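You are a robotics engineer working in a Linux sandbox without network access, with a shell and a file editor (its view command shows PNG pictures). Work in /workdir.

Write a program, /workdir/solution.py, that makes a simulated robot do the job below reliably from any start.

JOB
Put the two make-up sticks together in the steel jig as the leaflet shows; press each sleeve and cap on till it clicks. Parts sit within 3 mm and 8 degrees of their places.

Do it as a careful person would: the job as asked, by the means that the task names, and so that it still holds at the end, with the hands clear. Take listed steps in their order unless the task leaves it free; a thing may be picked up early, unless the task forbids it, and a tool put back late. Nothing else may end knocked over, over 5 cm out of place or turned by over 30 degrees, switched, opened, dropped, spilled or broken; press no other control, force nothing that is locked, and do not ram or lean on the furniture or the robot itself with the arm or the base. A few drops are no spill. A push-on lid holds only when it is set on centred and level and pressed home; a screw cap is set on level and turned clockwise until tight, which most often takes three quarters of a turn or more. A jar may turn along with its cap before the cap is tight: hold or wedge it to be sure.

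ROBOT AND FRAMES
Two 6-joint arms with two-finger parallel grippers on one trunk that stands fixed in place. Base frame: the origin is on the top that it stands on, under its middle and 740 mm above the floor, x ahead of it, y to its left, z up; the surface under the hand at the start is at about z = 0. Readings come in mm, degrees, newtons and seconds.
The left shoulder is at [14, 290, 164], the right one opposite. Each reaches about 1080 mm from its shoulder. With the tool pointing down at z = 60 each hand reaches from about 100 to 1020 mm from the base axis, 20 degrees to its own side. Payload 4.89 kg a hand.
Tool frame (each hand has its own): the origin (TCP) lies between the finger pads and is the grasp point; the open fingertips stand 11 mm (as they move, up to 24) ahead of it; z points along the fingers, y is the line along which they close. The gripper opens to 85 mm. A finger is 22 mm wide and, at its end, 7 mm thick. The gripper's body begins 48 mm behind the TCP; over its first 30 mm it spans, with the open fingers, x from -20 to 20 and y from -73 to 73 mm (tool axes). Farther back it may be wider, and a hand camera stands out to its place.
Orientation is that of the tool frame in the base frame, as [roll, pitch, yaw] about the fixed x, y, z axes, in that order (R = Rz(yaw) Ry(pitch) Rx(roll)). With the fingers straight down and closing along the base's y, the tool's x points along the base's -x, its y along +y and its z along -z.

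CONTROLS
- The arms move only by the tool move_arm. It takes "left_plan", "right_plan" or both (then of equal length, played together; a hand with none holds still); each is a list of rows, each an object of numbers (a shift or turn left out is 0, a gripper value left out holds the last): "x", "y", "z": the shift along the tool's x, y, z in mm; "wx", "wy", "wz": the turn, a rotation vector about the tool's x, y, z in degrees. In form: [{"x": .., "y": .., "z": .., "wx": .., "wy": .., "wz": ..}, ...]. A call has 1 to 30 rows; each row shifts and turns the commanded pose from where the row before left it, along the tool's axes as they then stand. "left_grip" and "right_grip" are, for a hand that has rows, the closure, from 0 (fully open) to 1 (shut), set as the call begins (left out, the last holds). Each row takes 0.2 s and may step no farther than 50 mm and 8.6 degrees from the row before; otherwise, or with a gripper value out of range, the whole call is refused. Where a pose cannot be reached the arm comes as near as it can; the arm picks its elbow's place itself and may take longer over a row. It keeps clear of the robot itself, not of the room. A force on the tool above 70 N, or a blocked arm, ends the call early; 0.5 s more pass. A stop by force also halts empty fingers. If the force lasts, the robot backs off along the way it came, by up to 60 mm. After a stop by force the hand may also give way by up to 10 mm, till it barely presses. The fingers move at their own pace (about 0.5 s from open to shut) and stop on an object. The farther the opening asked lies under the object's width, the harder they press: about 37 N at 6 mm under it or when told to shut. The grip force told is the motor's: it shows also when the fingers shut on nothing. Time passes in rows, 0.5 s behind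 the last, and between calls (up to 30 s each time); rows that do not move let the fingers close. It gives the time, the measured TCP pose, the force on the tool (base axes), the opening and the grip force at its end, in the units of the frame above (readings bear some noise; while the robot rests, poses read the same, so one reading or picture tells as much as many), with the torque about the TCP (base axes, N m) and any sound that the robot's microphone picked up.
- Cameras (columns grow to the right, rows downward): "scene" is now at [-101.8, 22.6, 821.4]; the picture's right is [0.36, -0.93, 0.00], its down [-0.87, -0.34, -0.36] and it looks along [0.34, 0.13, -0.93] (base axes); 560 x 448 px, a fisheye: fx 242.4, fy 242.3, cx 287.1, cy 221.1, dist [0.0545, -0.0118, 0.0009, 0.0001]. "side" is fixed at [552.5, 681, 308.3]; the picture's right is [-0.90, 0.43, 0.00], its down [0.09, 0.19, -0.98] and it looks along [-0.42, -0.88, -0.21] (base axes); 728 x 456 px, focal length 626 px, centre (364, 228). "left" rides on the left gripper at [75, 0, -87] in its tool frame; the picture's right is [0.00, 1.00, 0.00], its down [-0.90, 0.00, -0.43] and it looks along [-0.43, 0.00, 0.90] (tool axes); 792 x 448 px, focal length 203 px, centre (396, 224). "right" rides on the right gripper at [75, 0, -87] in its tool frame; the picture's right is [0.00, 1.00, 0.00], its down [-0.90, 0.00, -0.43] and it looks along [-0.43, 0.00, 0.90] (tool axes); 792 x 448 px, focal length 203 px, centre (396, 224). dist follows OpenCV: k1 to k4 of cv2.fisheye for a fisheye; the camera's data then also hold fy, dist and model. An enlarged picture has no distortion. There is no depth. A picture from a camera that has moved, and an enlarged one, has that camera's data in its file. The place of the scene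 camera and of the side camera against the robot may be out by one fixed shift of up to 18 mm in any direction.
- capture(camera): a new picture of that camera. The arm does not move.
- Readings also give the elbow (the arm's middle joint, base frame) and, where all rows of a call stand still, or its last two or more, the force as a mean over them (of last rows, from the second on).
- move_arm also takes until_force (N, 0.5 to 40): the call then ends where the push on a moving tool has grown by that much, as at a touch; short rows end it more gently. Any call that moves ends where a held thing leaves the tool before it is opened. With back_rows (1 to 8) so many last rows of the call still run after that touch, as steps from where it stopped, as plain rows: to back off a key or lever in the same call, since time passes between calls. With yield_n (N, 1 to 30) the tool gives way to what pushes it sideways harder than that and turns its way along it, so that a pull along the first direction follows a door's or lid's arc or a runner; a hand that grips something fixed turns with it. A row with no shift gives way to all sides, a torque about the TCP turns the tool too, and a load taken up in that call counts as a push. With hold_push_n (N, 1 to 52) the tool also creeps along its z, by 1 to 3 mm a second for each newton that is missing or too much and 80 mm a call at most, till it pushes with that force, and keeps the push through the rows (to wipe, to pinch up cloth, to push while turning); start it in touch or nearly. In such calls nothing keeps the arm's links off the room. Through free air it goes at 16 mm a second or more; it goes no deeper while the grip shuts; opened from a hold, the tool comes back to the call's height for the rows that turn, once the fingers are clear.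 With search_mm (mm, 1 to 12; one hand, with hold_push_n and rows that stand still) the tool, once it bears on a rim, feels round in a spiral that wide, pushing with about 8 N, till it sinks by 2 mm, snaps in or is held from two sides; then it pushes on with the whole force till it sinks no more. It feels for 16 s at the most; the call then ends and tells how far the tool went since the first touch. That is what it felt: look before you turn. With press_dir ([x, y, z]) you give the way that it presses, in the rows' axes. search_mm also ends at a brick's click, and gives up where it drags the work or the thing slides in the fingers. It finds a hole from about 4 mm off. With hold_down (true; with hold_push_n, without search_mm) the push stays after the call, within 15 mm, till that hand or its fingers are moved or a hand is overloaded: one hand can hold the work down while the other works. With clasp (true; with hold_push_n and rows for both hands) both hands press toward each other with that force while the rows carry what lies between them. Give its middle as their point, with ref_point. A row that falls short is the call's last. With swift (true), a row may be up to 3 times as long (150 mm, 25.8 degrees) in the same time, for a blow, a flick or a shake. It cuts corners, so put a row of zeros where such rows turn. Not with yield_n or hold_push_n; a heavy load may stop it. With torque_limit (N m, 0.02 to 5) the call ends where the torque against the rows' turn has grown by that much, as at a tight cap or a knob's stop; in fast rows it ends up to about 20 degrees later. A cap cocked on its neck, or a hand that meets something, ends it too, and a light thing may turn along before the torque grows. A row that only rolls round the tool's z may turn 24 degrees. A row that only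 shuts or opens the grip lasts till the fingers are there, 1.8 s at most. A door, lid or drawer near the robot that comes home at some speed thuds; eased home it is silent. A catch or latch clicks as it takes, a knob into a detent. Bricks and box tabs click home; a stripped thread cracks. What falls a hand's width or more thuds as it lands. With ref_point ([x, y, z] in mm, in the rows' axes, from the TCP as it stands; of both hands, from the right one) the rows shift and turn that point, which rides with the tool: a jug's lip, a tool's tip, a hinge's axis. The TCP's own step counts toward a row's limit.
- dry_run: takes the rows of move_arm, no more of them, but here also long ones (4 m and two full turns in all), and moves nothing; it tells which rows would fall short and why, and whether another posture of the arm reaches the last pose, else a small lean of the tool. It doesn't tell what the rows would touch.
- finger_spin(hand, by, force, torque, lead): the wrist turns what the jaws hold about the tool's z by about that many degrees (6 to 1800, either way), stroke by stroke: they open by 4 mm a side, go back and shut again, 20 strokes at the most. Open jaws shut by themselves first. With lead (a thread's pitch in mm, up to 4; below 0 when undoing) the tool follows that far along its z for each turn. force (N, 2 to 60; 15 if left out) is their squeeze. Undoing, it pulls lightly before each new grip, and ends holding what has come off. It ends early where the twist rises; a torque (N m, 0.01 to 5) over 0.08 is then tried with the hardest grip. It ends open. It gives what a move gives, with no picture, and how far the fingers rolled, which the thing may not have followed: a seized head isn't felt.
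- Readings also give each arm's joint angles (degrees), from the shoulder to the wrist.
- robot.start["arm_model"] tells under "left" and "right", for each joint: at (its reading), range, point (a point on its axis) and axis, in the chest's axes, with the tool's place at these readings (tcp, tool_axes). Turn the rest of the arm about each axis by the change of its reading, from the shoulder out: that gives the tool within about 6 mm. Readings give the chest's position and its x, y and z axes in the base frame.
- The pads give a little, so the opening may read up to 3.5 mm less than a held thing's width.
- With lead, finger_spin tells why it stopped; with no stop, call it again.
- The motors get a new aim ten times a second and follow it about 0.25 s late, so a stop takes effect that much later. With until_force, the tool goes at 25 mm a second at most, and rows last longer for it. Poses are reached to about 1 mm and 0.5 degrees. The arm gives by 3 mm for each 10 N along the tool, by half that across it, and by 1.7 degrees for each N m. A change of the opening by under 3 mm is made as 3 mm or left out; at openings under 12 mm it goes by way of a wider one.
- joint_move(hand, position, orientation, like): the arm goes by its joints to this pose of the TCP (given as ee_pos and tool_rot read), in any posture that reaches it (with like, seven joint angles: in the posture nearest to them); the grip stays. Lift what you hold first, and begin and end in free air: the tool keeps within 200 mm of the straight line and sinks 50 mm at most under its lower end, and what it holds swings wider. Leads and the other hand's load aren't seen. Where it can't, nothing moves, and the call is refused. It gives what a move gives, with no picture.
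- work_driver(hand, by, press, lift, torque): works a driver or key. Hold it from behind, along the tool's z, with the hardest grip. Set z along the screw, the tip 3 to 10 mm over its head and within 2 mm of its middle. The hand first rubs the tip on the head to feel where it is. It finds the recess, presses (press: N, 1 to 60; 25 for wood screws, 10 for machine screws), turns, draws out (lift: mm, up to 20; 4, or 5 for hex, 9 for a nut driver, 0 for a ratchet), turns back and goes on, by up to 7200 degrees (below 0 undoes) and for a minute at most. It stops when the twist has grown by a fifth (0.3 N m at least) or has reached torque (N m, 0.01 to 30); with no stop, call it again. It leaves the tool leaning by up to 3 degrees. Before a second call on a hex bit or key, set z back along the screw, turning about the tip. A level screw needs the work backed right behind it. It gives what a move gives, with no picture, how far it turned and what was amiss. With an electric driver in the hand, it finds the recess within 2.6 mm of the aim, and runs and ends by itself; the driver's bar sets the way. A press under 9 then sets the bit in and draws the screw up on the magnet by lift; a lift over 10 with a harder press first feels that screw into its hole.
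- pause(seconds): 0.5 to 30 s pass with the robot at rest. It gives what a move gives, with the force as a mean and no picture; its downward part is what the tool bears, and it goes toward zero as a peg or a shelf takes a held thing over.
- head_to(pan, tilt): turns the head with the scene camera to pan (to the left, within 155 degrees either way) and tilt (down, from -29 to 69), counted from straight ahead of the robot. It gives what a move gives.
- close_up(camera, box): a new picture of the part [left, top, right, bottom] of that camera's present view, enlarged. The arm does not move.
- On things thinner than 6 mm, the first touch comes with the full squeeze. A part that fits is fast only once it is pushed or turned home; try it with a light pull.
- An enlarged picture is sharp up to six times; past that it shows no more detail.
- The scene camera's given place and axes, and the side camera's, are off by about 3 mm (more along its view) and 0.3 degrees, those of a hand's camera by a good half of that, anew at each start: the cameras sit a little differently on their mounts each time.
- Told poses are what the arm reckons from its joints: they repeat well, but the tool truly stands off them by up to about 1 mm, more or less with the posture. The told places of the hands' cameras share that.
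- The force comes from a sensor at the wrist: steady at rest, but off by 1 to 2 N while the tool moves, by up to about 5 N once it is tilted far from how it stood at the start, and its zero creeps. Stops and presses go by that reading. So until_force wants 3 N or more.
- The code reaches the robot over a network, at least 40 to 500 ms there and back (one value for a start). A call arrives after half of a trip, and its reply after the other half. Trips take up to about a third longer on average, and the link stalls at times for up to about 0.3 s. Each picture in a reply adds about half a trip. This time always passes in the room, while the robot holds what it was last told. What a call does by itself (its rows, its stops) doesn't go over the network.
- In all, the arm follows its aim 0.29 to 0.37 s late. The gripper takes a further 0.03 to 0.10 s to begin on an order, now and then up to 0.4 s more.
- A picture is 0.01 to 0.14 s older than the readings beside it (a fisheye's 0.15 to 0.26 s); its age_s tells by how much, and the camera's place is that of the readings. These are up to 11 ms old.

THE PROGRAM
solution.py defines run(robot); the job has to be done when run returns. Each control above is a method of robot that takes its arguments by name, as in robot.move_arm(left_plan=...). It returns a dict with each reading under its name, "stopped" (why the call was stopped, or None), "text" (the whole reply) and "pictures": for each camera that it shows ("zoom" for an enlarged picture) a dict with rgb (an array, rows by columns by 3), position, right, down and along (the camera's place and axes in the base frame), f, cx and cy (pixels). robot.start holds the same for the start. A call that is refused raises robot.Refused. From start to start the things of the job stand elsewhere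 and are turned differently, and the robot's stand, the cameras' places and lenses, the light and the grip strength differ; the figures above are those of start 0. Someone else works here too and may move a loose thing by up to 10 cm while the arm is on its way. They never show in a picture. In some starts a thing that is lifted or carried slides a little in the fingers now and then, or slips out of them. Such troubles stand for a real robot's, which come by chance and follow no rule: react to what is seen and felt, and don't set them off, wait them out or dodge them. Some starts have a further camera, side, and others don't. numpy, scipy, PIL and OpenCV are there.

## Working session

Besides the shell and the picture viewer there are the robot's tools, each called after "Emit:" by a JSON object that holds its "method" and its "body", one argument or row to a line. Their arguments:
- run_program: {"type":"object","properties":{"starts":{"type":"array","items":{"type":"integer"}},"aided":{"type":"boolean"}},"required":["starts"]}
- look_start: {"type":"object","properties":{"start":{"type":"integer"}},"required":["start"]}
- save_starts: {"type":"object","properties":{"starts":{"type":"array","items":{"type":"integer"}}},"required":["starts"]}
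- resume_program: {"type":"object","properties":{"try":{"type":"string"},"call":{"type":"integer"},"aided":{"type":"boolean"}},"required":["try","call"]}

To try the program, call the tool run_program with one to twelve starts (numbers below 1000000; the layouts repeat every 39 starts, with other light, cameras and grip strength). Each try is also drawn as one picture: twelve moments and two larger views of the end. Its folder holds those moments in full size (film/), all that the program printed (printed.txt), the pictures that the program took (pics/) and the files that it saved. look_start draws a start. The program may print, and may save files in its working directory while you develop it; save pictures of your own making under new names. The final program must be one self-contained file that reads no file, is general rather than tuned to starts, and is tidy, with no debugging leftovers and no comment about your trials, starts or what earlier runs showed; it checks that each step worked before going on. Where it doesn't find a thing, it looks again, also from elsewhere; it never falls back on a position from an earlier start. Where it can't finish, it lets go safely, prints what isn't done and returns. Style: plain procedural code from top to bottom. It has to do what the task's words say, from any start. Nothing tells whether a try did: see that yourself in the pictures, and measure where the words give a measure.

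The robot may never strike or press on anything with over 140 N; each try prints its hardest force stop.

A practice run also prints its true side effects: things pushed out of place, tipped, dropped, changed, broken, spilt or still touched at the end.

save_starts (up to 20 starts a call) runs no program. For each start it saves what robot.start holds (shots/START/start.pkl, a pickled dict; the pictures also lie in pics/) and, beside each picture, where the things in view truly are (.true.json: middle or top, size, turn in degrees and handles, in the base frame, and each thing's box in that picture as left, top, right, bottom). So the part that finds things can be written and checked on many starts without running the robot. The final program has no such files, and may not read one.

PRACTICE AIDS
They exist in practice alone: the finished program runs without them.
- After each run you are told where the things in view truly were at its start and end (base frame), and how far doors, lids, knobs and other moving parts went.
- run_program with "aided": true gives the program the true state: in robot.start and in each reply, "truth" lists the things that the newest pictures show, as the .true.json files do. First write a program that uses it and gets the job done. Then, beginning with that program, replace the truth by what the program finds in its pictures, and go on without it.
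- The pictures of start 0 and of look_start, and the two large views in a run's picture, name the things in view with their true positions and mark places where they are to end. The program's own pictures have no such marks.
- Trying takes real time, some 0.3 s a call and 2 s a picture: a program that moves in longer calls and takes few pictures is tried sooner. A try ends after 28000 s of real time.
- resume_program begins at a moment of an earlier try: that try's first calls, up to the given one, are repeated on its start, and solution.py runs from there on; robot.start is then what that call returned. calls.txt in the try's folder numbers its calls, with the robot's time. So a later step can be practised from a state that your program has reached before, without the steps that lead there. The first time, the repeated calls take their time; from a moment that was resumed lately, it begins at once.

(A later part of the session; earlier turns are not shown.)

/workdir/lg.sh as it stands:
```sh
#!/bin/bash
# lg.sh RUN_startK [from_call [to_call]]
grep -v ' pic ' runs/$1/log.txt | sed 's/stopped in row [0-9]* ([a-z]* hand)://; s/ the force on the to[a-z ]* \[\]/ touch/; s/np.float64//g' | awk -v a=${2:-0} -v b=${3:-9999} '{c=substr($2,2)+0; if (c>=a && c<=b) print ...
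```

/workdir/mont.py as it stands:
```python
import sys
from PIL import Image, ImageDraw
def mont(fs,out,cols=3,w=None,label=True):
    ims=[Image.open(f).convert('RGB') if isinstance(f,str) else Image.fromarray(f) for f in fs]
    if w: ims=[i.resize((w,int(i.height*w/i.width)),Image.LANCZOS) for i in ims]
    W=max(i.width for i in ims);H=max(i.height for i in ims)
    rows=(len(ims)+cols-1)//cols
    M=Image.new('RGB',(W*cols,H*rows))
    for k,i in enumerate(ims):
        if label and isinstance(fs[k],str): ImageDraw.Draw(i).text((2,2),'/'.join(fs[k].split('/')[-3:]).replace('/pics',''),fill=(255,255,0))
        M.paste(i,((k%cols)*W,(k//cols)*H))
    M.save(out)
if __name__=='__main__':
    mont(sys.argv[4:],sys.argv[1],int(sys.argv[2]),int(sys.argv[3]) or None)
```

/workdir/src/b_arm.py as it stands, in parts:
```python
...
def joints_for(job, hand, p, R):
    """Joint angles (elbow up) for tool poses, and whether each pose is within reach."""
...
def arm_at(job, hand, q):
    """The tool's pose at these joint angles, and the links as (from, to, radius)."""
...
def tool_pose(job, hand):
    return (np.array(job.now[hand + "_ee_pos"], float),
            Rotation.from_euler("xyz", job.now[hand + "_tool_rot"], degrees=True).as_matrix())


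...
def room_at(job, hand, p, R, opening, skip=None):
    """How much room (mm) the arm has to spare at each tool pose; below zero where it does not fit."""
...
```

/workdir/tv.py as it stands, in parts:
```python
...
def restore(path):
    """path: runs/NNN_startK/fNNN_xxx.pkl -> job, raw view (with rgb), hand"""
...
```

View /tmp/m.png

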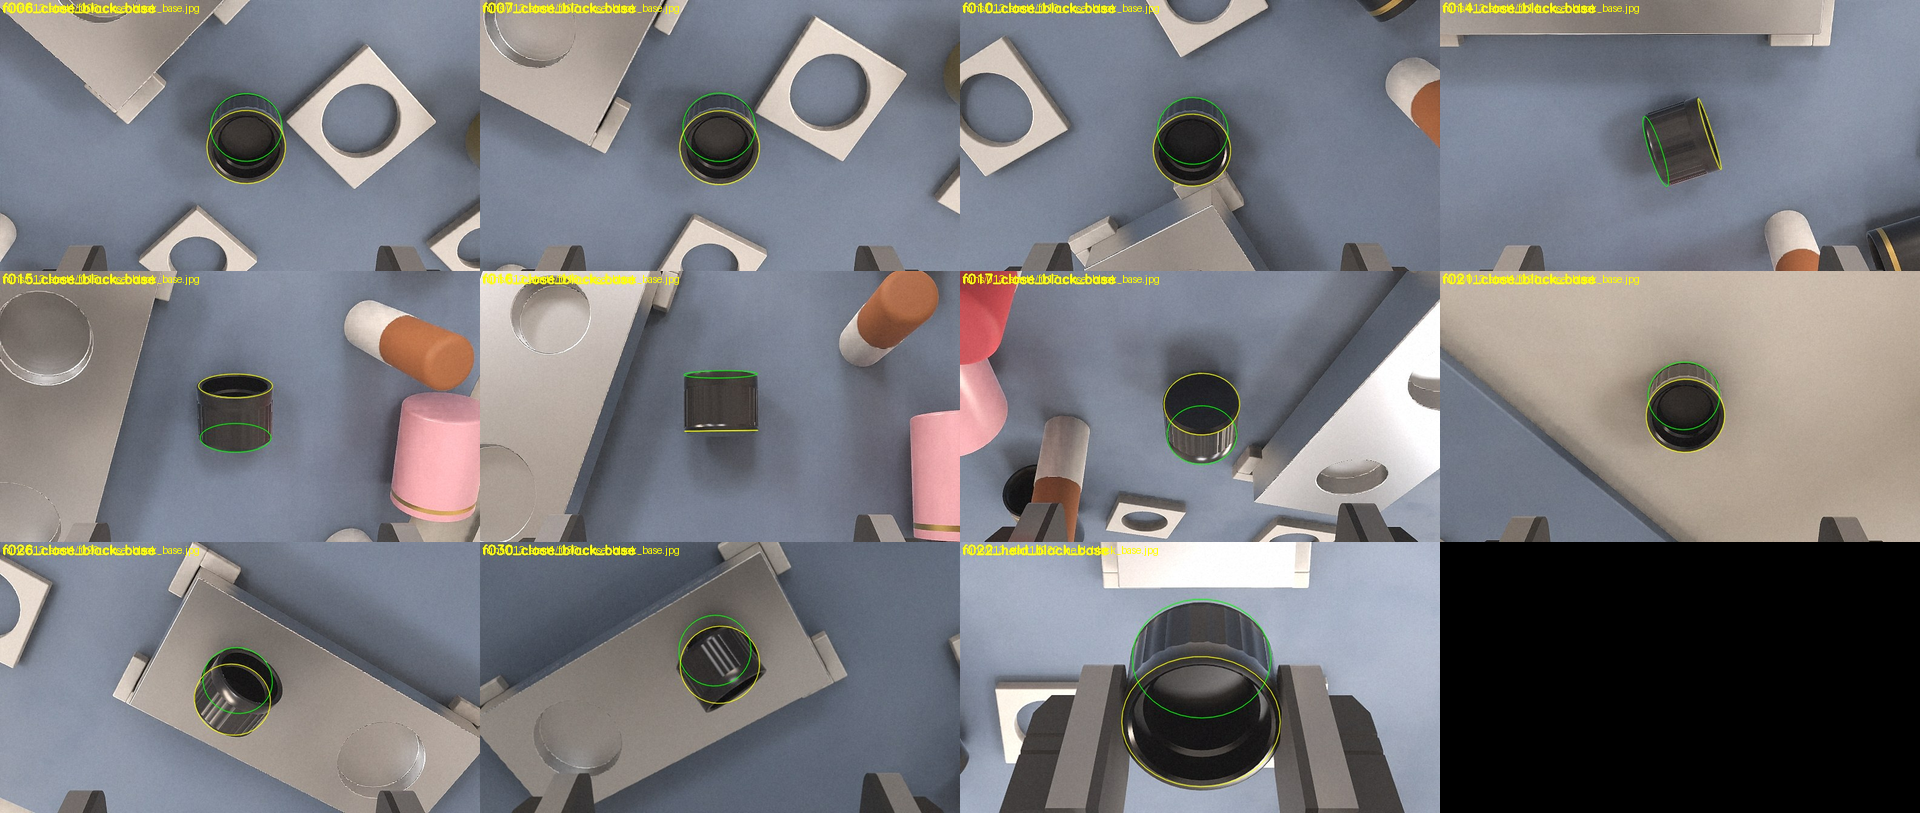

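```bash
cd /workdir && for s in 3 8 12 16; do echo "== $s"; W=150 ./lg.sh 013_start$s | grep -E 'take|held|settled|set down|FAIL|put in' | grep -v width | sed 's/spare [0-9]* tool//; s/ x \[.*//; s/true (.*//' | awk '/settled/{last=$0; next} {if (last!="" && /take/) print last; last=""; print}' | cut -c7-130; done
```

```text
== 3
 c19    settled [299.09 355.76  10.07] [0. 0. 1.] ([299.0, 357.0, 10.0], 0)
 c22  take black base put in right short 0.74  z [ 0.  0. -1.]
 c27  held black base 1.04 shift [ 0.22 -0.82 -1.34] 
 c30  put in black base
 c43    settled [381.1  -32.88  18.11] [0. 0. 1.] ([380.0, -32.0, 18.0], 0)
 c46  take pink base put in right short 0.35  z [ 0.  0. -1.]
 c51  held pink base 1.54 shift [ 0.7  -0.85 -1.77] 
 c54  put in pink base
 c67    settled [156.1   81.46  36.02] [0. 0. 1.] ([157.0, 81.0, 36.0], 0)
 c70  take foundation refill put in right short 1.04  z [ 0.  0. -1.]
 c75  held foundation refill 0.82 shift [ 0.42 -0.63 -1.77] 
 c78  put in foundation refill
 c91  FAIL no way or not there blush refill
 c98    settled [378.92 -50.62  20.6 ] [0.57 0.82 0.  ] ([378.0, -49.0, 20.0], 90)
 c101 take blush refill lay right short 0.50  z [-0.28 -0.41 -0.87]
 c104   !  the held thing le []
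 c110   settled [ 310.85 -122.28   22.82] [-0.96 -0.27  0.  ] ([314.0, -121.0, 20.0], 90)
 c113 take blush refill stand right short 0.44  z [ 0.48  0.14 -0.87]
 c119 set down blush refill at [ 0.05 -0.01  3.83]
 c131   settled [310.9    8.95  31.96] [0. 0. 1.] ([311.0, 8.0, 32.0], 0)
 c134 take blush refill put in right short 0.43  z [ 0.  0. -1.]
 c137   !  the held thing le []
 c143   settled [301.58 -28.72  20.42] [-0.29 -0.96 -0.  ] ([301.0, -28.0, 20.0], 90)
 c146 take blush refill stand left short 0.74  z [ 0.2   0.68 -0.71]
 c152 set down blush refill at [ 1.02 -0.3   0.8 ]
 c163   settled [ 343.67 -114.21   31.94] [0. 0. 1.] ([343.0, -114.0, 32.0], 0)
 c166 take blush refill put in left short 0.20  z [ 0.  0. -1.]
 c171 held blush refill 1.64 shift [ 0.66  0.6  -0.78] 
 c174 put in blush refill
 c182   settled [131.11 -78.73  18.72] [ 0.82 -0.57  0.  ] ([130.0, -79.0, 19.0], 90)
 c185 take slim sleeve stand left short 0.45  z [-0.58  0.41 -0.71]
 c189   !  the held thing lef []
 c195   settled [163.45 -74.05  18.79] [-0.91  0.41  0.  ] ([162.0, -75.0, 19.0], 90)
 c198 take slim sleeve stand left short 1.04  z [-0.64  0.29 -0.71]
 c203   !  the held thing lef []
 c210   settled [338.63  52.83  18.79] [ 0.62 -0.78  0.  ] ([337.0, 54.0, 19.0], 90)
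 c213 take slim sleeve stand left short 1.34  z [ 0.31 -0.39 -0.87]
 c217   !  the held thing le ['heard: thud']
 c223   settled [350.3    8.27  18.85] [ 0.28 -0.96  0.  ] ([349.0, 9.0, 19.0], 90)
 c226 take slim sleeve stand right short 0.50  z [ 0.2  -0.68 -0.71]
 c232 set down slim sleeve at [ 0.44  0.16 -0.31]
 c242   settled [313.02  86.65  29.54] [0. 0. 1.] ([312.0, 86.0, 30.0], 0)
 c245 take slim sleeve put in right short 0.79  z [ 0.  0. -1.]
 c250 held slim sleeve 1.33 shift [ 0.49 -0.78 -1.83] 
 c263 put in slim sleeve
 c270   settled [ 259.36 -219.02   25.54] [0. 0. 1.] ([259.0, -218.0, 26.0], 0)
 c273 take wide sleeve stand right short 0.58  z [ 0.  0. -1.]
 c279 set down wide sleeve at [ 0.65 -0.06  0.04]
 c292   settled [312.97   6.79  25.4 ] [0. 0. 1.] ([312.0, 6.0, 26.0], 0)
 c295 take wide sleeve put in right short 0.35  z [ 0.  0. -1.]
 c301 held wide sleeve 1.56 shift [-0.25 -0.81 -0.81] 
 c314   !  the held thing le []
 c314 put in wide sleeve
 c321   settled [201.3  343.26  17.44] [ 0.33  0.93 -0.18] ([200.0, 344.0, 18.0], 101)
 c324 take black cap lay right short 0.74  z [-0.05 -0.17 -0.98]
 c330 set down black cap at [0.28 0.11 0.21]
 c336   settled [311.72  87.33  20.93] [-1. -0. -0.] ([311.0, 88.0, 21.0], 90)
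 c339 take black cap stand right short 0.40  z [ 0.5   0.   -0.87]
 c345 set down black cap at [ 0.63  0.05 -2.12]
 c355   settled [312.64  84.92  32.99] [0. 0. 1.] ([313.0, 86.0, 33.0], 0)
 c358 take black cap put in right short 1.26  z [ 0.  0. -1.]
 c363 held black cap 1.04 shift [ 1.52 -0.73 -2.29] 
 c377 put in black cap
 c384   settled [ 142.78 -220.39   25.  ] [-0.47 -0.88 -0.  ] ([142.0, -220.0, 25.0], 90)
 c387 take pink cap lay right short 0.85  z [-0.24 -0.44 -0.87]
 c391   !  the held thing l ['heard: thud']
 c398   settled [ 198.39 -106.03   31.11] [-0.71  0.7   0.  ] ([197.0, -106.0, 30.0], 90)
 c401 take pink cap stand right short 0.83  z [ 0.37 -0.63 -0.68]
 c407 set down pink cap at [ 0.35 -0.23 -0.71]
 c425   settled [313.18   5.58  28.95] [0. 0. 1.] ([312.0, 6.0, 29.0], 0)
 c428 take pink cap put in right short 0.70  z [ 0.  0. -1.]
 c433 held pink cap 1.32 shift [ 1.63 -0.86 -2.02] 
 c447 put in pink cap
== 8
 c19    settled [350.15  94.04  18.06] [0. 0. 1.] ([351.0, 94.0, 18.0], 0)
 c22  take black base put in right short 1.11  z [ 0.  0. -1.]
 c27  held black base 1.12 shift [-0.01  0.37  0.16] 
 c30  put in black base
 c38    settled [ 118.97 -302.32   16.2 ] [-0.42  0.01  0.91] ([119.0, -303.0, 16.0], 26)
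 c41  take pink base stand right short 0.28  z [-0.5  -0.39 -0.77]
 c48  set down pink base at [0.84 0.16 0.72]
 c61    settled [ 156.58 -135.39   18.01] [0. 0. 1.] ([157.0, -135.0, 18.0], 0)
 c64  take pink base put in right short 0.42  z [ 0.  0. -1.]
 c68    !  the held thing l ['heard: thud']
 c80    settled [240.41 -89.92  37.7 ] [0. 0. 1.] ([236.0, -88.0, 30.0], 0)
 c83  take pink base put in right short 0.75  z [ 0.  0. -1.]
 c85  FAIL take pink base 29.20
 c99    settled [236.77 -92.26  37.51] [0. 0. 1.] ([236.0, -88.0, 30.0], 0)
 c102 take pink base put in right short 0.85  z [ 0.  0. -1.]
 c106   !  the held thing l ['heard: thud']
 c112   settled [250.99 -86.64  37.97] [0. 0. 1.] ([252.0, -86.0, 38.0], 0)
 c115 take pink base stand left short 0.39  z [ 0.  0. -1.]
 c121 set down pink base at [ 0.16 -0.79  0.27]
 c132   settled [310.68 -56.47  17.93] [0. 0. 1.] ([312.0, -56.0, 18.0], 0)
 c135 take pink base put in left short 0.77  z [ 0.  0. -1.]
 c140 held pink base 1.57 shift [-0.15 -0.38  1.59] 
 c143 put in pink base
 c151   settled [309.81 254.14  12.05] [0. 1. 0.] ([310.0, 255.0, 8.0], 91)
 c154 take foundation refill stand left short 0.80  z [-0.   -0.87 -0.5 ]
 c157   !  the held thing lef []
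 c165   settled [310.11 260.95   8.73] [-0.03  1.    0.  ] ([309.0, 261.0, 8.0], 91)
 c168 take foundation refill stand right short 0.70  z [ 0.02 -0.5  -0.87]
 c175 set down foundation refill at [-1.11 -0.24  0.32]
 c187   settled [ 154.38 -134.68   36.01] [0. 0. 1.] ([155.0, -135.0, 36.0], 0)
 c190 take foundation refill put in right short 0.44  z [ 0.  0. -1.]
 c195 held foundation refill 1.03 shift [ 0.52  0.27 -0.12] 
 c198 put in foundation refill
 c211   settled [ 369.26 -143.74   31.98] [0. 0. 1.] ([370.0, -144.0, 32.0], 0)
 c214 take blush refill put in right short 0.69  z [ 0.  0. -1.]
 c218   !  the held thing le ['heard: thud']
 c229   settled [ 356.46 -136.59   32.07] [0. 0. 1.] ([357.0, -137.0, 32.0], 0)
 c232 take blush refill put in right short 0.42  z [ 0.  0. -1.]
 c237 held blush refill 1.67 shift [-0.75  0.25  0.66] 
 c240 put in blush refill
 c251   settled [248.54  51.46  18.86] [0.15 0.99 0.  ] ([248.0, 51.0, 19.0], 90)
 c254 take slim sleeve lay right short 0.65  z [ 0. -0. -1.]
 c260 set down slim sleeve at [-0.44  0.71  0.36]
 c266   settled [309.92 -15.92  18.72] [ 0.87 -0.5   0.  ] ([310.0, -15.0, 19.0], 90)
 c269 take slim sleeve stand right short 0.46  z [-0.43  0.25 -0.87]
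 c275 set down slim sleeve at [-0.1   0.56  0.41]
 c286   settled [ 155.35 -134.83   29.43] [0. 0. 1.] ([156.0, -134.0, 30.0], 180)
 c289 take slim sleeve put in right short 0.70  z [ 0.  0. -1.]
 c294 held slim sleeve 1.34 shift [-0.2  0.2  1. ] 
 c307 put in slim sleeve
 c319   settled [ 353.26 -226.7    25.53] [0. 0. 1.] ([354.0, -227.0, 26.0], 0)
 c322 take wide sleeve put in right short 0.70  z [ 0.  0. -1.]
 c327 held wide sleeve 1.60 shift [-0.77  0.33  1.71] 
 c341 put in wide sleeve
 c348   settled [ 305.5  -136.41   20.89] [ 0.98  0.22 -0.  ] ([307.0, -137.0, 21.0], 90)
 c351 take black cap stand right short 0.37  z [-0.49 -0.11 -0.87]
 c355   !  the held thing l ['heard: thud']
 c361   settled [288.77  -7.96  21.07] [-0.3   0.95 -0.  ] ([290.0, -7.0, 21.0], 90)
 c364 take black cap lay right short 0.91  z [-0.37  0.41 -0.84]
 c370 set down black cap at [-0.15  0.55 -0.39]
 c376   settled [311.62 -11.33  20.95] [-0.49  0.87 -0.  ] ([311.0, -12.0, 21.0], 90)
 c379 take black cap stand right short 0.61  z [ 0.05 -0.55 -0.84]
 c385 set down black cap at [-0.76 -0.69  0.71]
 c395   settled [309.95 -14.07  32.94] [0. 0. 1.] ([310.0, -15.0, 33.0], 0)
 c398 take black cap put in right short 0.21  z [ 0.  0. -1.]
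 c403 held black cap 1.19 shift [ 0.48  0.39 -0.07] 
 c417 put in black cap
 c424   settled [394.13 -91.52  24.97] [ 0.25 -0.97 -0.  ] ([395.0, -90.0, 25.0], 90)
 c427 take pink cap stand right short 1.38  z [ 0.    0.73 -0.68]
 c433 set down pink cap at [0.   0.21 2.03]
 c444   settled [310.52 -93.02  29.09] [0. 0. 1.] ([311.0, -94.0, 29.0], 0)
 c447 take pink cap put in right short 0.30  z [ 0.  0. -1.]
 c452 held pink cap 1.51 shift [0.02 0.41 0.22] 
 c465 put in pink cap
== 12
 c14    settled [359.73 331.48  15.82] [0.   0.61 0.79] ([360.0, 332.0, 15.0], 42)
 c17  take black base stand left short 0.63  z [-0.   -0.61 -0.79]
 c23  set down black base at [ 0.92 -0.17  0.42]
 c34    settled [360.35  84.23  18.1 ] [0. 0. 1.] ([360.0, 85.0, 18.0], 0)
 c37  take black base put in left short 0.42  z [ 0.  0. -1.]
 c42  held black base 1.04 shift [ 0.65  0.09 -3.31] 
 c45  put in black base
 c54    settled [ 385.59 -224.72   17.91] [0. 0. 1.] ([386.0, -225.0, 18.0], 0)
 c57  take pink base stand right short 0.64  z [ 0.  0. -1.]
 c61    !  the held thing l ['heard: thud']
 c72    settled [ 392.9  -141.89   18.11] [0. 0. 1.] ([394.0, -142.0, 18.0], 0)
 c75  take pink base put in right short 1.02  z [ 0.  0. -1.]
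 c80  held pink base 1.52 shift [ 0.12  0.2  -0.75] 
 c85  put in pink base
 c94    settled [285.86 315.65  35.98] [0. 0. 1.] ([287.0, 316.0, 36.0], 0)
 c97  take foundation refill stand left short 0.28  z [ 0.  0. -1.]
 c103 set down foundation refill at [-0.39  0.42  0.08]
 c114   settled [359.32  85.33  36.  ] [0. 0. 1.] ([360.0, 85.0, 36.0], 0)
 c117 take foundation refill put in left short 0.78  z [ 0.  0. -1.]
 c122 held foundation refill 0.95 shift [ 0.76  0.15 -3.36] 
 c125 put in foundation refill
 c134   settled [ 143.64 -201.98   12.45] [-1. -0. -0.] ([144.0, -202.0, 12.0], 91)
 c137 take blush refill lay right short 0.74  z [-0.5  -0.   -0.87]
 c143 set down blush refill at [-0.91 -0.43  0.05]
 c149   settled [358.11  43.48  20.58] [-0.5  -0.87 -0.  ] ([359.0, 44.0, 20.0], 91)
 c152 take blush refill stand right short 0.62  z [ 0.25  0.43 -0.87]
 c158 set down blush refill at [-0.68  0.33  0.98]
 c173 FAIL no seat blush refill
== 16
 c19    settled [215.18  95.63  17.99] [0. 0. 1.] ([215.0, 94.0, 18.0], 0)
 c22  take black base put in right short 1.23  z [ 0.  0. -1.]
 c27  held black base 1.05 shift [-0.01  0.72 -0.23] 
 c30  put in black base
 c43    settled [304.61 -90.22  18.11] [0. 0. 1.] ([305.0, -92.0, 18.0], 0)
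 c46  take pink base put in right short 0.73  z [ 0.  0. -1.]
 c51  held pink base 1.55 shift [-0.    0.78  1.31] 
 c54  put in pink base
 c68    settled [109.86 193.7   36.04] [0. 0. 1.] ([109.0, 193.0, 36.0], 0)
 c71  take foundation refill put in left short 0.37  z [ 0.  0. -1.]
 c76  held foundation refill 1.14 shift [ 1.28  0.93 -0.88] 
 c79  put in foundation refill
 c92    settled [ 218.46 -264.14   32.04] [0. 0. 1.] ([219.0, -265.0, 32.0], 0)
 c95  take blush refill put in left short 0.38  z [ 0.  0. -1.]
 c100 held blush refill 1.78 shift [0.26 0.98 0.1 ] 
 c103 put in blush refill
 c111   settled [343.43  28.32  18.82] [ 0.62 -0.79  0.  ] ([341.0, 29.0, 19.0], 90)
 c114 take slim sleeve stand left short 0.78  z [ 0.31 -0.39 -0.87]
 c118   !  the held thing lef ['heard: thud']
 c124   settled [272.07  58.26  18.76] [ 0.32 -0.95  0.  ] ([270.0, 60.0, 19.0], 90)
 c127 take slim sleeve stand left short 0.58  z [ 0.16 -0.47 -0.87]
 c133 set down slim sleeve at [ 0.29  0.05 -1.73]
 c143   settled [265.33  35.49  29.57] [0. 0. 1.] ([264.0, 36.0, 30.0], 0)
 c146 take slim sleeve put in left short 0.35  z [ 0.  0. -1.]
 c151 held slim sleeve 1.34 shift [-0.66  0.87  1.23] 
 c165 put in slim sleeve
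 c173   settled [ 302.   -320.72   14.59] [-0.03 -1.    0.  ] ([301.0, -319.0, 15.0], 90)
 c176 take wide sleeve stand right short 0.54  z [ 0.02  0.71 -0.71]
 c183 set down wide sleeve at [-0.88  0.51  1.51]
 c196   settled [260.45  -5.07  25.45] [0. 0. 1.] ([262.0, -4.0, 26.0], 0)
 c199 take wide sleeve put in right short 0.57  z [ 0.  0. -1.]
 c201 FAIL take wide sleeve 22.00
 c210   settled [313.04  79.65  22.81] [-0.46 -0.89  0.  ] ([312.0, 81.0, 23.0], 90)
 c213 take wide sleeve stand left short 0.67  z [ 0.33  0.63 -0.71]
 c219 set down wide sleeve at [-0.2   1.2   0.91]
 c230   settled [264.22 -83.39  25.46] [0. 0. 1.] ([263.0, -83.0, 26.0], 180)
 c233 take wide sleeve put in left short 0.44  z [ 0.  0. -1.]
 c238 held wide sleeve 1.65 shift [-1.37  1.12  2.01] 
 c252 FAIL put in wide sleeve
 c256 set down wide sleeve at [ 0.52 -0.12  4.06]
 c262   settled [263.53 -45.54  25.52] [0. 0. 1.] ([264.0, -44.0, 26.0], 180)
 c265 take wide sleeve put in left short 0.69  z [ 0.  0. -1.]
 c270 held wide sleeve 1.64 shift [-0.98  1.04 -2.35] 
 c284   !  the held thing lef ['heard: snap']
 c286   !  the held thing lef []
 c286 put in wide sleeve
 c293   settled [318.08 132.18  21.11] [ 0.41 -0.91 -0.  ] ([317.0, 132.0, 21.0], 90)
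 c296 take black cap stand left short 0.45  z [-0.29  0.64 -0.71]
 c302 set down black cap at [-0.79 -1.39  0.19]
 c317 FAIL no way or not there black cap
 c339   settled [264.24  34.24  33.11] [0. 0. 1.] ([263.0, 35.0, 33.0], 0)
 c342 take black cap put in left short 0.89  z [ 0.  0. -1.]
 c347 held black cap 1.21 shift [0.07 0.94 0.07] 
 c360 put in black cap
 c368   settled [ 327.53 -195.62   24.92] [ 0.98 -0.22 -0.  ] ([326.0, -196.0, 25.0], 90)
 c371 take pink cap lay right short 0.81  z [ 0.  0. -1.]
 c377 set down pink cap at [ 0.28 -0.87 -1.58]
 c383   settled [260.14 -46.04  25.  ] [ 1. -0. -0.] ([262.0, -45.0, 25.0], 90)
 c386 take pink cap stand right short 0.32  z [-0.5   0.   -0.87]
 c390   !  the held thing l ['heard: thud']
 c395 FAIL no way or not there pink cap
 c402   settled [ 199.49 -180.22   25.07] [ 0.56 -0.83  0.  ] ([198.0, -180.0, 25.0], 90)
 c405 take pink cap stand right short 0.88  z [-0.4   0.58 -0.71]
 c409   !  the held thing l ['heard: thud']
 c424 FAIL grip does not settle pink cap
 c434   settled [316.28 -71.02  25.05] [-0.98 -0.19 -0.  ] ([315.0, -72.0, 25.0], 90)
 c437 take pink cap stand right short 0.84  z [ 0.49  0.1  -0.87]
 c441   !  the held thing l ['heard: thud']
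 c455   settled [221.9  -99.9   25.04] [-0.91 -0.42 -0.  ] ([221.0, -102.0, 25.0], 90)
 c458 take pink cap stand right short 33.75  z [ 0.45  0.21 -0.87]
 c458 FAIL take pink cap 43.10
```

```bash
cd /workdir && ./lg.sh 013_start12 158; ./lg.sh 013_start16 183 206;  ./lg.sh 013_start16 230 340 | grep -v survey; ./lg.sh 013_start16 390 | grep -v survey
```

```text
 368.9 c158   !  the force on the []
 368.9 c158 set down blush refill at [-0.68  0.33  0.98]
 390.1 c173 FAIL no seat blush refill
 390.1 c173 RETRY blush refill
 390.1 c173 survey {}
 390.1 c173 RETRY blush refill
 390.1 c173 survey {}
 390.1 c173 RETRY blush refill
 390.1 c173 survey {}
 390.1 c173 RETRY blush refill
 390.1 c173 survey {}
 390.1 c173 RETRY blush refill
 390.1 c173 survey {}
 390.1 c173 RETRY blush refill
 432.7 c183   !  the force on the []
 432.7 c183 set down wide sleeve at [-0.88  0.51  1.51]
 449.4 c191 stack ['blush refill'] right 1.63 [-1.05 -3.65] [([186.0, -39.0, 51.0], 0)]
 462.4 c196 close wide sleeve 1.64 [260.26  -5.21  25.45] 1.52 moved [-3.02 -0.98 -0.05]
 462.4 c196   settled [260.45  -5.07  25.45] [0. 0. 1.] ([262.0, -4.0, 26.0], 0)
 469.7 c199 take wide sleeve put in right short 0.57 spare 16 tool z [ 0.  0. -1.] x [ 1. -0.  0.]
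 472.4 c201 FAIL take wide sleeve 22.00
 477.4 c204 RETRY wide sleeve
 539.4 c230 close wide sleeve 1.60 [264.34 -83.59  25.46] 1.21 moved [ 1.19  0.64 -0.04]
 539.4 c230   settled [264.22 -83.39  25.46] [0. 0. 1.] ([263.0, -83.0, 26.0], 180)
 546.8 c233 take wide sleeve put in left short 0.44 spare 16 tool z [ 0.  0. -1.] x [-0.26  0.97  0.  ]
 550.2 c235   width 29.10 grip 38.70 F [ 0.2 -1.   0.3]
 554.2 c238 held wide sleeve 1.65 shift [-1.37  1.12  2.01] true ([0.6, 0.1, 20.8], 179) grip [ 0.34 -0.   20.54]
 567.1 c241   !  the force on the  []
 567.1 c241   down [-0.39  0.59  2.95] rim at 40.00
 569.4 c242   press 6 moved [ 0.1 -0.1 -0.1] F [-0.1  0.3  5.4] w 29.10
 579.3 c247   tips on top [0.4  0.16 0.18] w 27.60
 588.1 c252 FAIL put in wide sleeve
 600.0 c256   !  the force on the  []
 600.0 c256 set down wide sleeve at [ 0.52 -0.12  4.06]
 612.0 c262 close wide sleeve 1.62 [263.22 -45.69  25.28] 1.36 moved [-0.   -1.46 -0.22]
 612.0 c262   settled [263.53 -45.54  25.52] [0. 0. 1.] ([264.0, -44.0, 26.0], 180)
 619.4 c265 take wide sleeve put in left short 0.69 spare 16 tool z [ 0.  0. -1.] x [ 1. -0.  0.]
 622.8 c267   width 29.10 grip 38.90 F [-0.1 -0.1  0.6]
 628.8 c270 held wide sleeve 1.64 shift [-0.98  1.04 -2.35] true ([0.8, -0.1, 15.8], 179) grip [ 0.27  0.   19.98]
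 641.8 c273   !  the force on the  []
 641.8 c273   down [-1.24 -1.2   3.47] rim at 40.00
 644.1 c274   press 6 moved [ 0.  -0.2 -0.1] F [-0.4  0.6  5. ] w 29.10
 654.1 c279   !  the force on the  []
 654.1 c279   tips on top [ 0.5  -0.27  0.58] w 27.30
 656.3 c280   press 20 moved [ 2.2 -0.2 -2.7] F [ 3.2  0.7 18.3] w 27.90
 658.6 c281   press 30 moved [ 0.9 -1.2 -0.7] F [ 4.5  2.4 29.3] w 28.50
 660.9 c282   press 40 moved [ 0.3 -0.4  0.2] F [ 6.4  4.8 39. ] w 27.30
 664.0 c283   press 52 moved [ 1.1 -0.5 -0.1] F [ 3.8  6.  51.7] w 27.90
 665.4 c284   !  the held thing lef ['heard: snap']
 668.4 c286   !  the held thing lef []
 668.4 c286 put in wide sleeve
 673.5 c290 stack ['wide sleeve'] left 1.24 [-1.32 -2.87] [([186.0, -39.0, 53.0], 180)]
 679.1 c293 close black cap 1.37 [317.68 133.12  18.55] 90.11 moved [-0.48 -0.03 -2.55]
 679.1 c293   settled [318.08 132.18  21.11] [ 0.41 -0.91 -0.  ] ([317.0, 132.0, 21.0], 90)
 686.0 c296 take black cap stand left short 0.45 spare 16 tool z [-0.29  0.64 -0.71] x [-0.29  0.64  0.71]
 689.3 c298   width 26.40 grip 38.70 F [-0.4  0.6  0.2]
 704.9 c302   !  the force on the  []
 704.9 c302 set down black cap at [-0.79 -1.39  0.19]
 721.2 c310 stack ['slim sleeve'] left 1.11 [-2.84 -1.28] [([186.0, 27.0, 57.0], 0)]
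 732.7 c314 close black cap 1.30 [262.73  33.54  32.52] 178.62 moved [-0.62 -2.23 -0.48]
 732.7 c314   settled [262.92  33.6   32.98] [-0. -0. -1.] ([263.0, 35.0, 33.0], 0)
 740.1 c317 FAIL no way or not there black cap
 740.1 c317 RETRY black cap
 759.6 c324 close black cap 1.72 [262.24  34.52  31.19] 0.81 moved [-1.63 -0.9  -1.71]
 759.6 c324   settled [262.67  35.89  32.98] [0. 0. 1.] ([263.0, 35.0, 33.0], 0)
 769.5 c329 stack ['slim sleeve'] left 1.12 [-2.97 -1.23] [([186.0, 27.0, 57.0], 0)]
 781.4 c333 close black cap 1.28 [263.01  33.82  33.37] 178.66 moved [ 0.34 -2.07  0.39]
 781.4 c333   settled [262.82  33.82  32.91] [-0. -0. -1.] ([263.0, 35.0, 33.0], 0)
 789.5 c336 close black cap 1.54 [263.97  34.88  31.71] 0.96 moved [ 1.16  1.07 -1.2 ]
 789.5 c336   settled [264.27  33.83  33.09] [0. 0. 1.] ([263.0, 35.0, 33.0], 0)
 795.3 c339 close black cap 1.37 [264.05  34.42  34.04] 1.56 moved [-0.22  0.58  0.95]
 795.3 c339   settled [264.24  34.24  33.11] [0. 0. 1.] ([263.0, 35.0, 33.0], 0)
 916.1 c390   !  the held thing l ['heard: thud']
 916.1 c390 RETRY pink cap
 930.2 c395 FAIL no way or not there pink cap
 930.2 c395 RETRY pink cap
 944.2 c402 close pink cap 2.36 [ 199.4  -180.08   24.6 ] 89.21 moved [ 0.74 -2.58 -0.46]
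 944.2 c402   settled [ 199.49 -180.22   25.07] [ 0.56 -0.83  0.  ] ([198.0, -180.0, 25.0], 90)
 951.5 c405 take pink cap stand right short 0.88 spare 16 tool z [-0.4   0.58 -0.71] x [-0.4   0.58  0.71]
 954.6 c407   width 33.50 grip 38.60 F [ 0.1  0.3 -0.3]
 961.2 c409   !  the held thing l ['heard: thud']
 961.2 c409 RETRY pink cap
 978.3 c415 close pink cap 2.38 [315.49 -71.06  25.98] 90.89 moved [-0.03 -0.95  0.98]
 978.3 c415   settled [315.9  -70.98  25.07] [-0.98 -0.19 -0.  ] ([315.0, -72.0, 25.0], 90)
 985.3 c418 close pink cap 1.63 [314.21 -71.63  26.04] 92.53 moved [-1.7  -0.66  0.97]
 985.3 c418   settled [316.72 -71.16  25.03] [ 0.98  0.18 -0.  ] ([315.0, -72.0, 25.0], 90)
 996.7 c421 close pink cap 2.40 [315.22 -71.36  26.23] 90.52 moved [-1.5  -0.21  1.2 ]
 996.7 c421   settled [315.67 -71.28  25.06] [-0.98 -0.19 -0.  ] ([315.0, -72.0, 25.0], 90)
1003.8 c424 close pink cap 1.65 [315.6  -71.29  25.31] 92.45 moved [-0.07 -0.02  0.24]
1003.8 c424   settled [316.28 -71.16  25.02] [ 0.98  0.19 -0.  ] ([315.0, -72.0, 25.0], 90)
1003.8 c424 FAIL grip does not settle pink cap
1003.8 c424 RETRY pink cap
1029.4 c431 close pink cap 1.88 [316.04 -71.04  25.72] 91.47 moved [ 0.44 -0.88  0.7 ]
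1029.4 c431   settled [317.   -70.84  24.95] [-0.98 -0.19 -0.  ] ([315.0, -72.0, 25.0], 90)
1033.9 c434 close pink cap 1.89 [315.52 -71.16  25.69] 90.97 moved [-1.48 -0.32  0.74]
1033.9 c434   settled [316.28 -71.02  25.05] [-0.98 -0.19 -0.  ] ([315.0, -72.0, 25.0], 90)
1040.9 c437 take pink cap stand right short 0.84 spare 16 tool z [ 0.49  0.1  -0.87] x [-0.85 -0.17 -0.5 ]
1044.3 c439   width 33.50 grip 39.20 F [ 0.4 -0.9  0.1]
1051.5 c441   !  the held thing l ['heard: thud']
1051.5 c441 RETRY pink cap
1071.5 c449 close pink cap 1.74 [222.2  -99.71  25.52] 87.60 moved [ 0.41 -1.41 -1.92]
1071.5 c449   settled [223.04 -99.46  25.04] [0.91 0.42 0.  ] ([221.0, -102.0, 25.0], 90)
1079.8 c452 close pink cap 2.69 [222.06 -99.99  25.42] 90.45 moved [-0.98 -0.54  0.38]
1079.8 c452   settled [ 221.86 -100.09   24.97] [-0.91 -0.41 -0.  ] ([221.0, -102.0, 25.0], 90)
1088.1 c455 close pink cap 1.92 [ 220.99 -100.31   25.79] 91.58 moved [-0.87 -0.23  0.83]
1088.1 c455   settled [221.9  -99.9   25.04] [-0.91 -0.42 -0.  ] ([221.0, -102.0, 25.0], 90)
1094.6 c458 take pink cap stand right short 33.75 spare 9 tool z [ 0.45  0.21 -0.87] x [-0.79 -0.36 -0.5 ]
1094.6 c458 FAIL take pink cap 43.10
1099.1 c461   !  the arm was block []
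1099.1 c461 RETRY pink cap
1101.2 c462   !  the arm was block []
```

```bash
cd /workdir && R=runs/013_start16; ls $R | grep -E 'close_(black|pink)_cap.jpg' | tr '\n' ' '; python3 mont.py /tmp/m.png 5 384 $R/f*close_black_cap.jpg $R/f*close_pink_cap.jpg; ls $R/film | head -20; sed -n 158,173p runs/013_start12/calls.txt | tr '\n' ';'
```

```text
f041_close_black_cap.jpg f043_close_black_cap.jpg f047_close_black_cap.jpg f049_close_black_cap.jpg f050_close_black_cap.jpg f051_close_black_cap.jpg f054_close_pink_cap.jpg f055_close_pink_cap.jpg f060_close_pink_cap.jpg f063_close_pink_cap.jpg f064_close_pink_cap.jpg f065_close_pink_cap.jpg f066_close_pink_cap.jpg f069_close_pink_cap.jpg f070_close_pink_cap.jpg f073_close_pink_cap.jpg f074_close_pink_cap.jpg f075_close_pink_cap.jpg 00_0s.png
01_47s.png
02_91s.png
03_136s.png
04_191s.png
05_269s.png
06_372s.png
07_515s.png
08_706s.png
09_832s.png
10_978s.png
11_1106s.png
158 368.9 s move_arm;159 370.2 s move_arm;160 372.2 s move_arm;161 374.0 s move_arm;162 375.5 s move_arm;163 376.8 s move_arm;164 378.1 s move_arm;165 379.5 s move_arm;166 380.9 s move_arm;167 382.2 s move_arm;168 383.5 s move_arm;169 384.8 s move_arm;170 386.1 s move_arm;171 387.4 s move_arm;172 388.8 s move_arm;173 390.1 s move_arm;
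```

View /tmp/m.png

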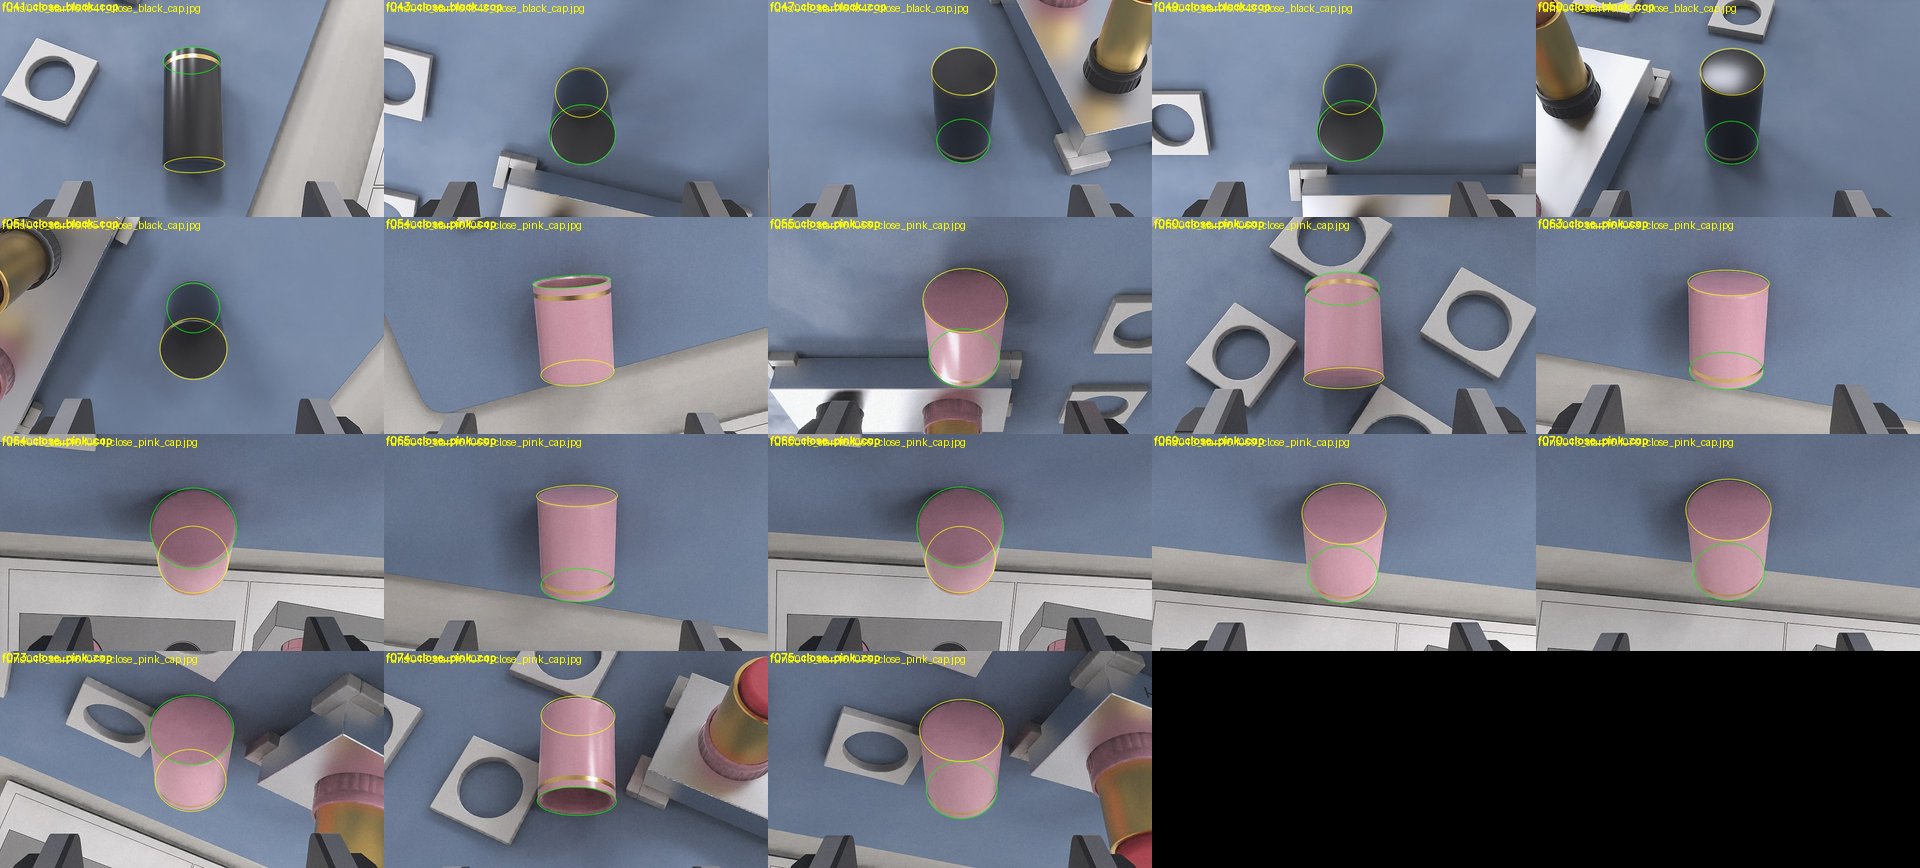

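View /workdir/runs/013_start16/film.png

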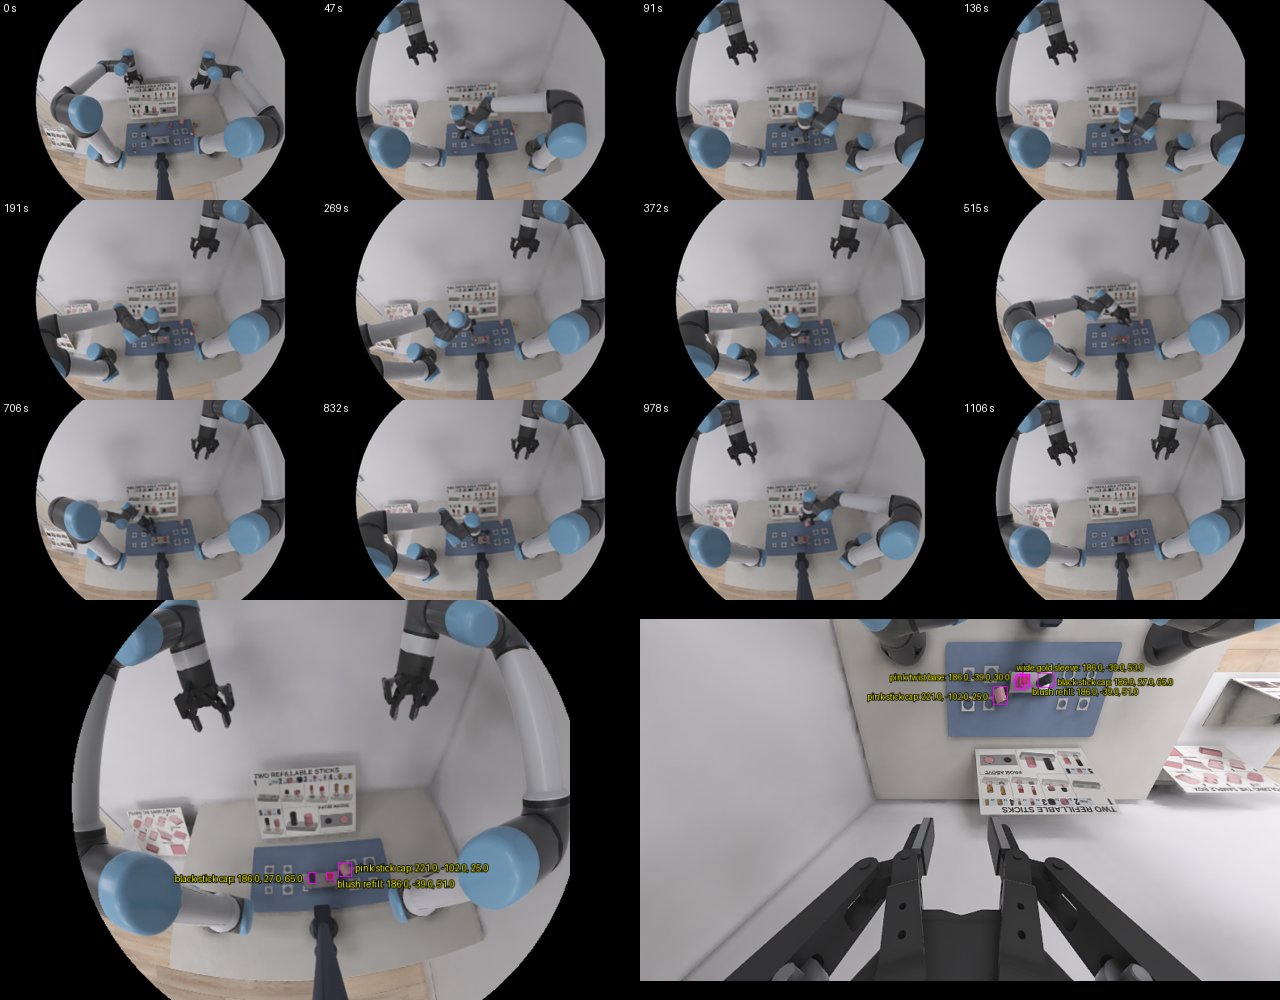

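```bash
cd /workdir && cat > t11.py <<'E'
from tv import *
job,v,hand=restore('runs/013_start16/f075_close_pink_cap.pkl')
p,R=tool_pose(job,hand); print(hand,p,R[:,2],job.now[hand+'_joint angles'],job.shoulder)
for d in (0,30,45,60,75):
    q,ok=joints_for(job,hand,p+d*R[:,2],R); print(d,np.degrees(q),ok,room_at(job,hand,p+d*R[:,2],R,43,'pink cap'))
    _,_,L=arm_at(job,hand,q); 
print([(a.round(),b.round(),r) for a,b,r in L])
E
python3 t11.py; ls runs/013_start12/*.pkl | tail -2
```

```text
right [ 174.1 -122.2  108.7] [ 0.45  0.2  -0.87] [56.4, -20.2, 0.0, 157.5, 163.3, 105.4, 28.5] {'left': array([ 60.2, 420.2, 163.9]), 'right': array([  60.2, -419.8,  163.9])}
0 [ 56.43 -20.25 157.51 163.2  105.42  28.48] True [4.88]
30 [ 54.34 -10.65 158.98 174.77 104.5   26.55] True [-0.23]
45 [ 53.38  -5.4  159.43 180.69 104.06  25.65] True [1.84]
60 [ 52.45   0.02 159.66 186.55 103.65  24.81] True [4.88]
75 [ 51.58   5.49 159.69 192.23 103.25  24.  ] True [2.32]
[(array([  60., -420.,  164.]), array([ -53., -330.,  164.]), 64), (array([ -48., -334.,  164.]), array([ -23., -302.,  587.]), 54), (array([  85., -388.,  587.]), array([ -28., -298.,  587.]), 64), (array([  85., -388.,  587.]), array([ 148., -309.,  208.]), 48), (array([ 160., -319.,  208.]), array([  43., -226.,  208.]), 46), (array([  35., -237.,  201.]), array([  98., -156.,  253.]), 46), (array([  91., -159.,  266.]), array([ 148., -134.,  158.]), 42)]
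runs/013_start12/f022_close_blush_refill.pkl
runs/013_start12/f023_close_blush_refill.pkl
```

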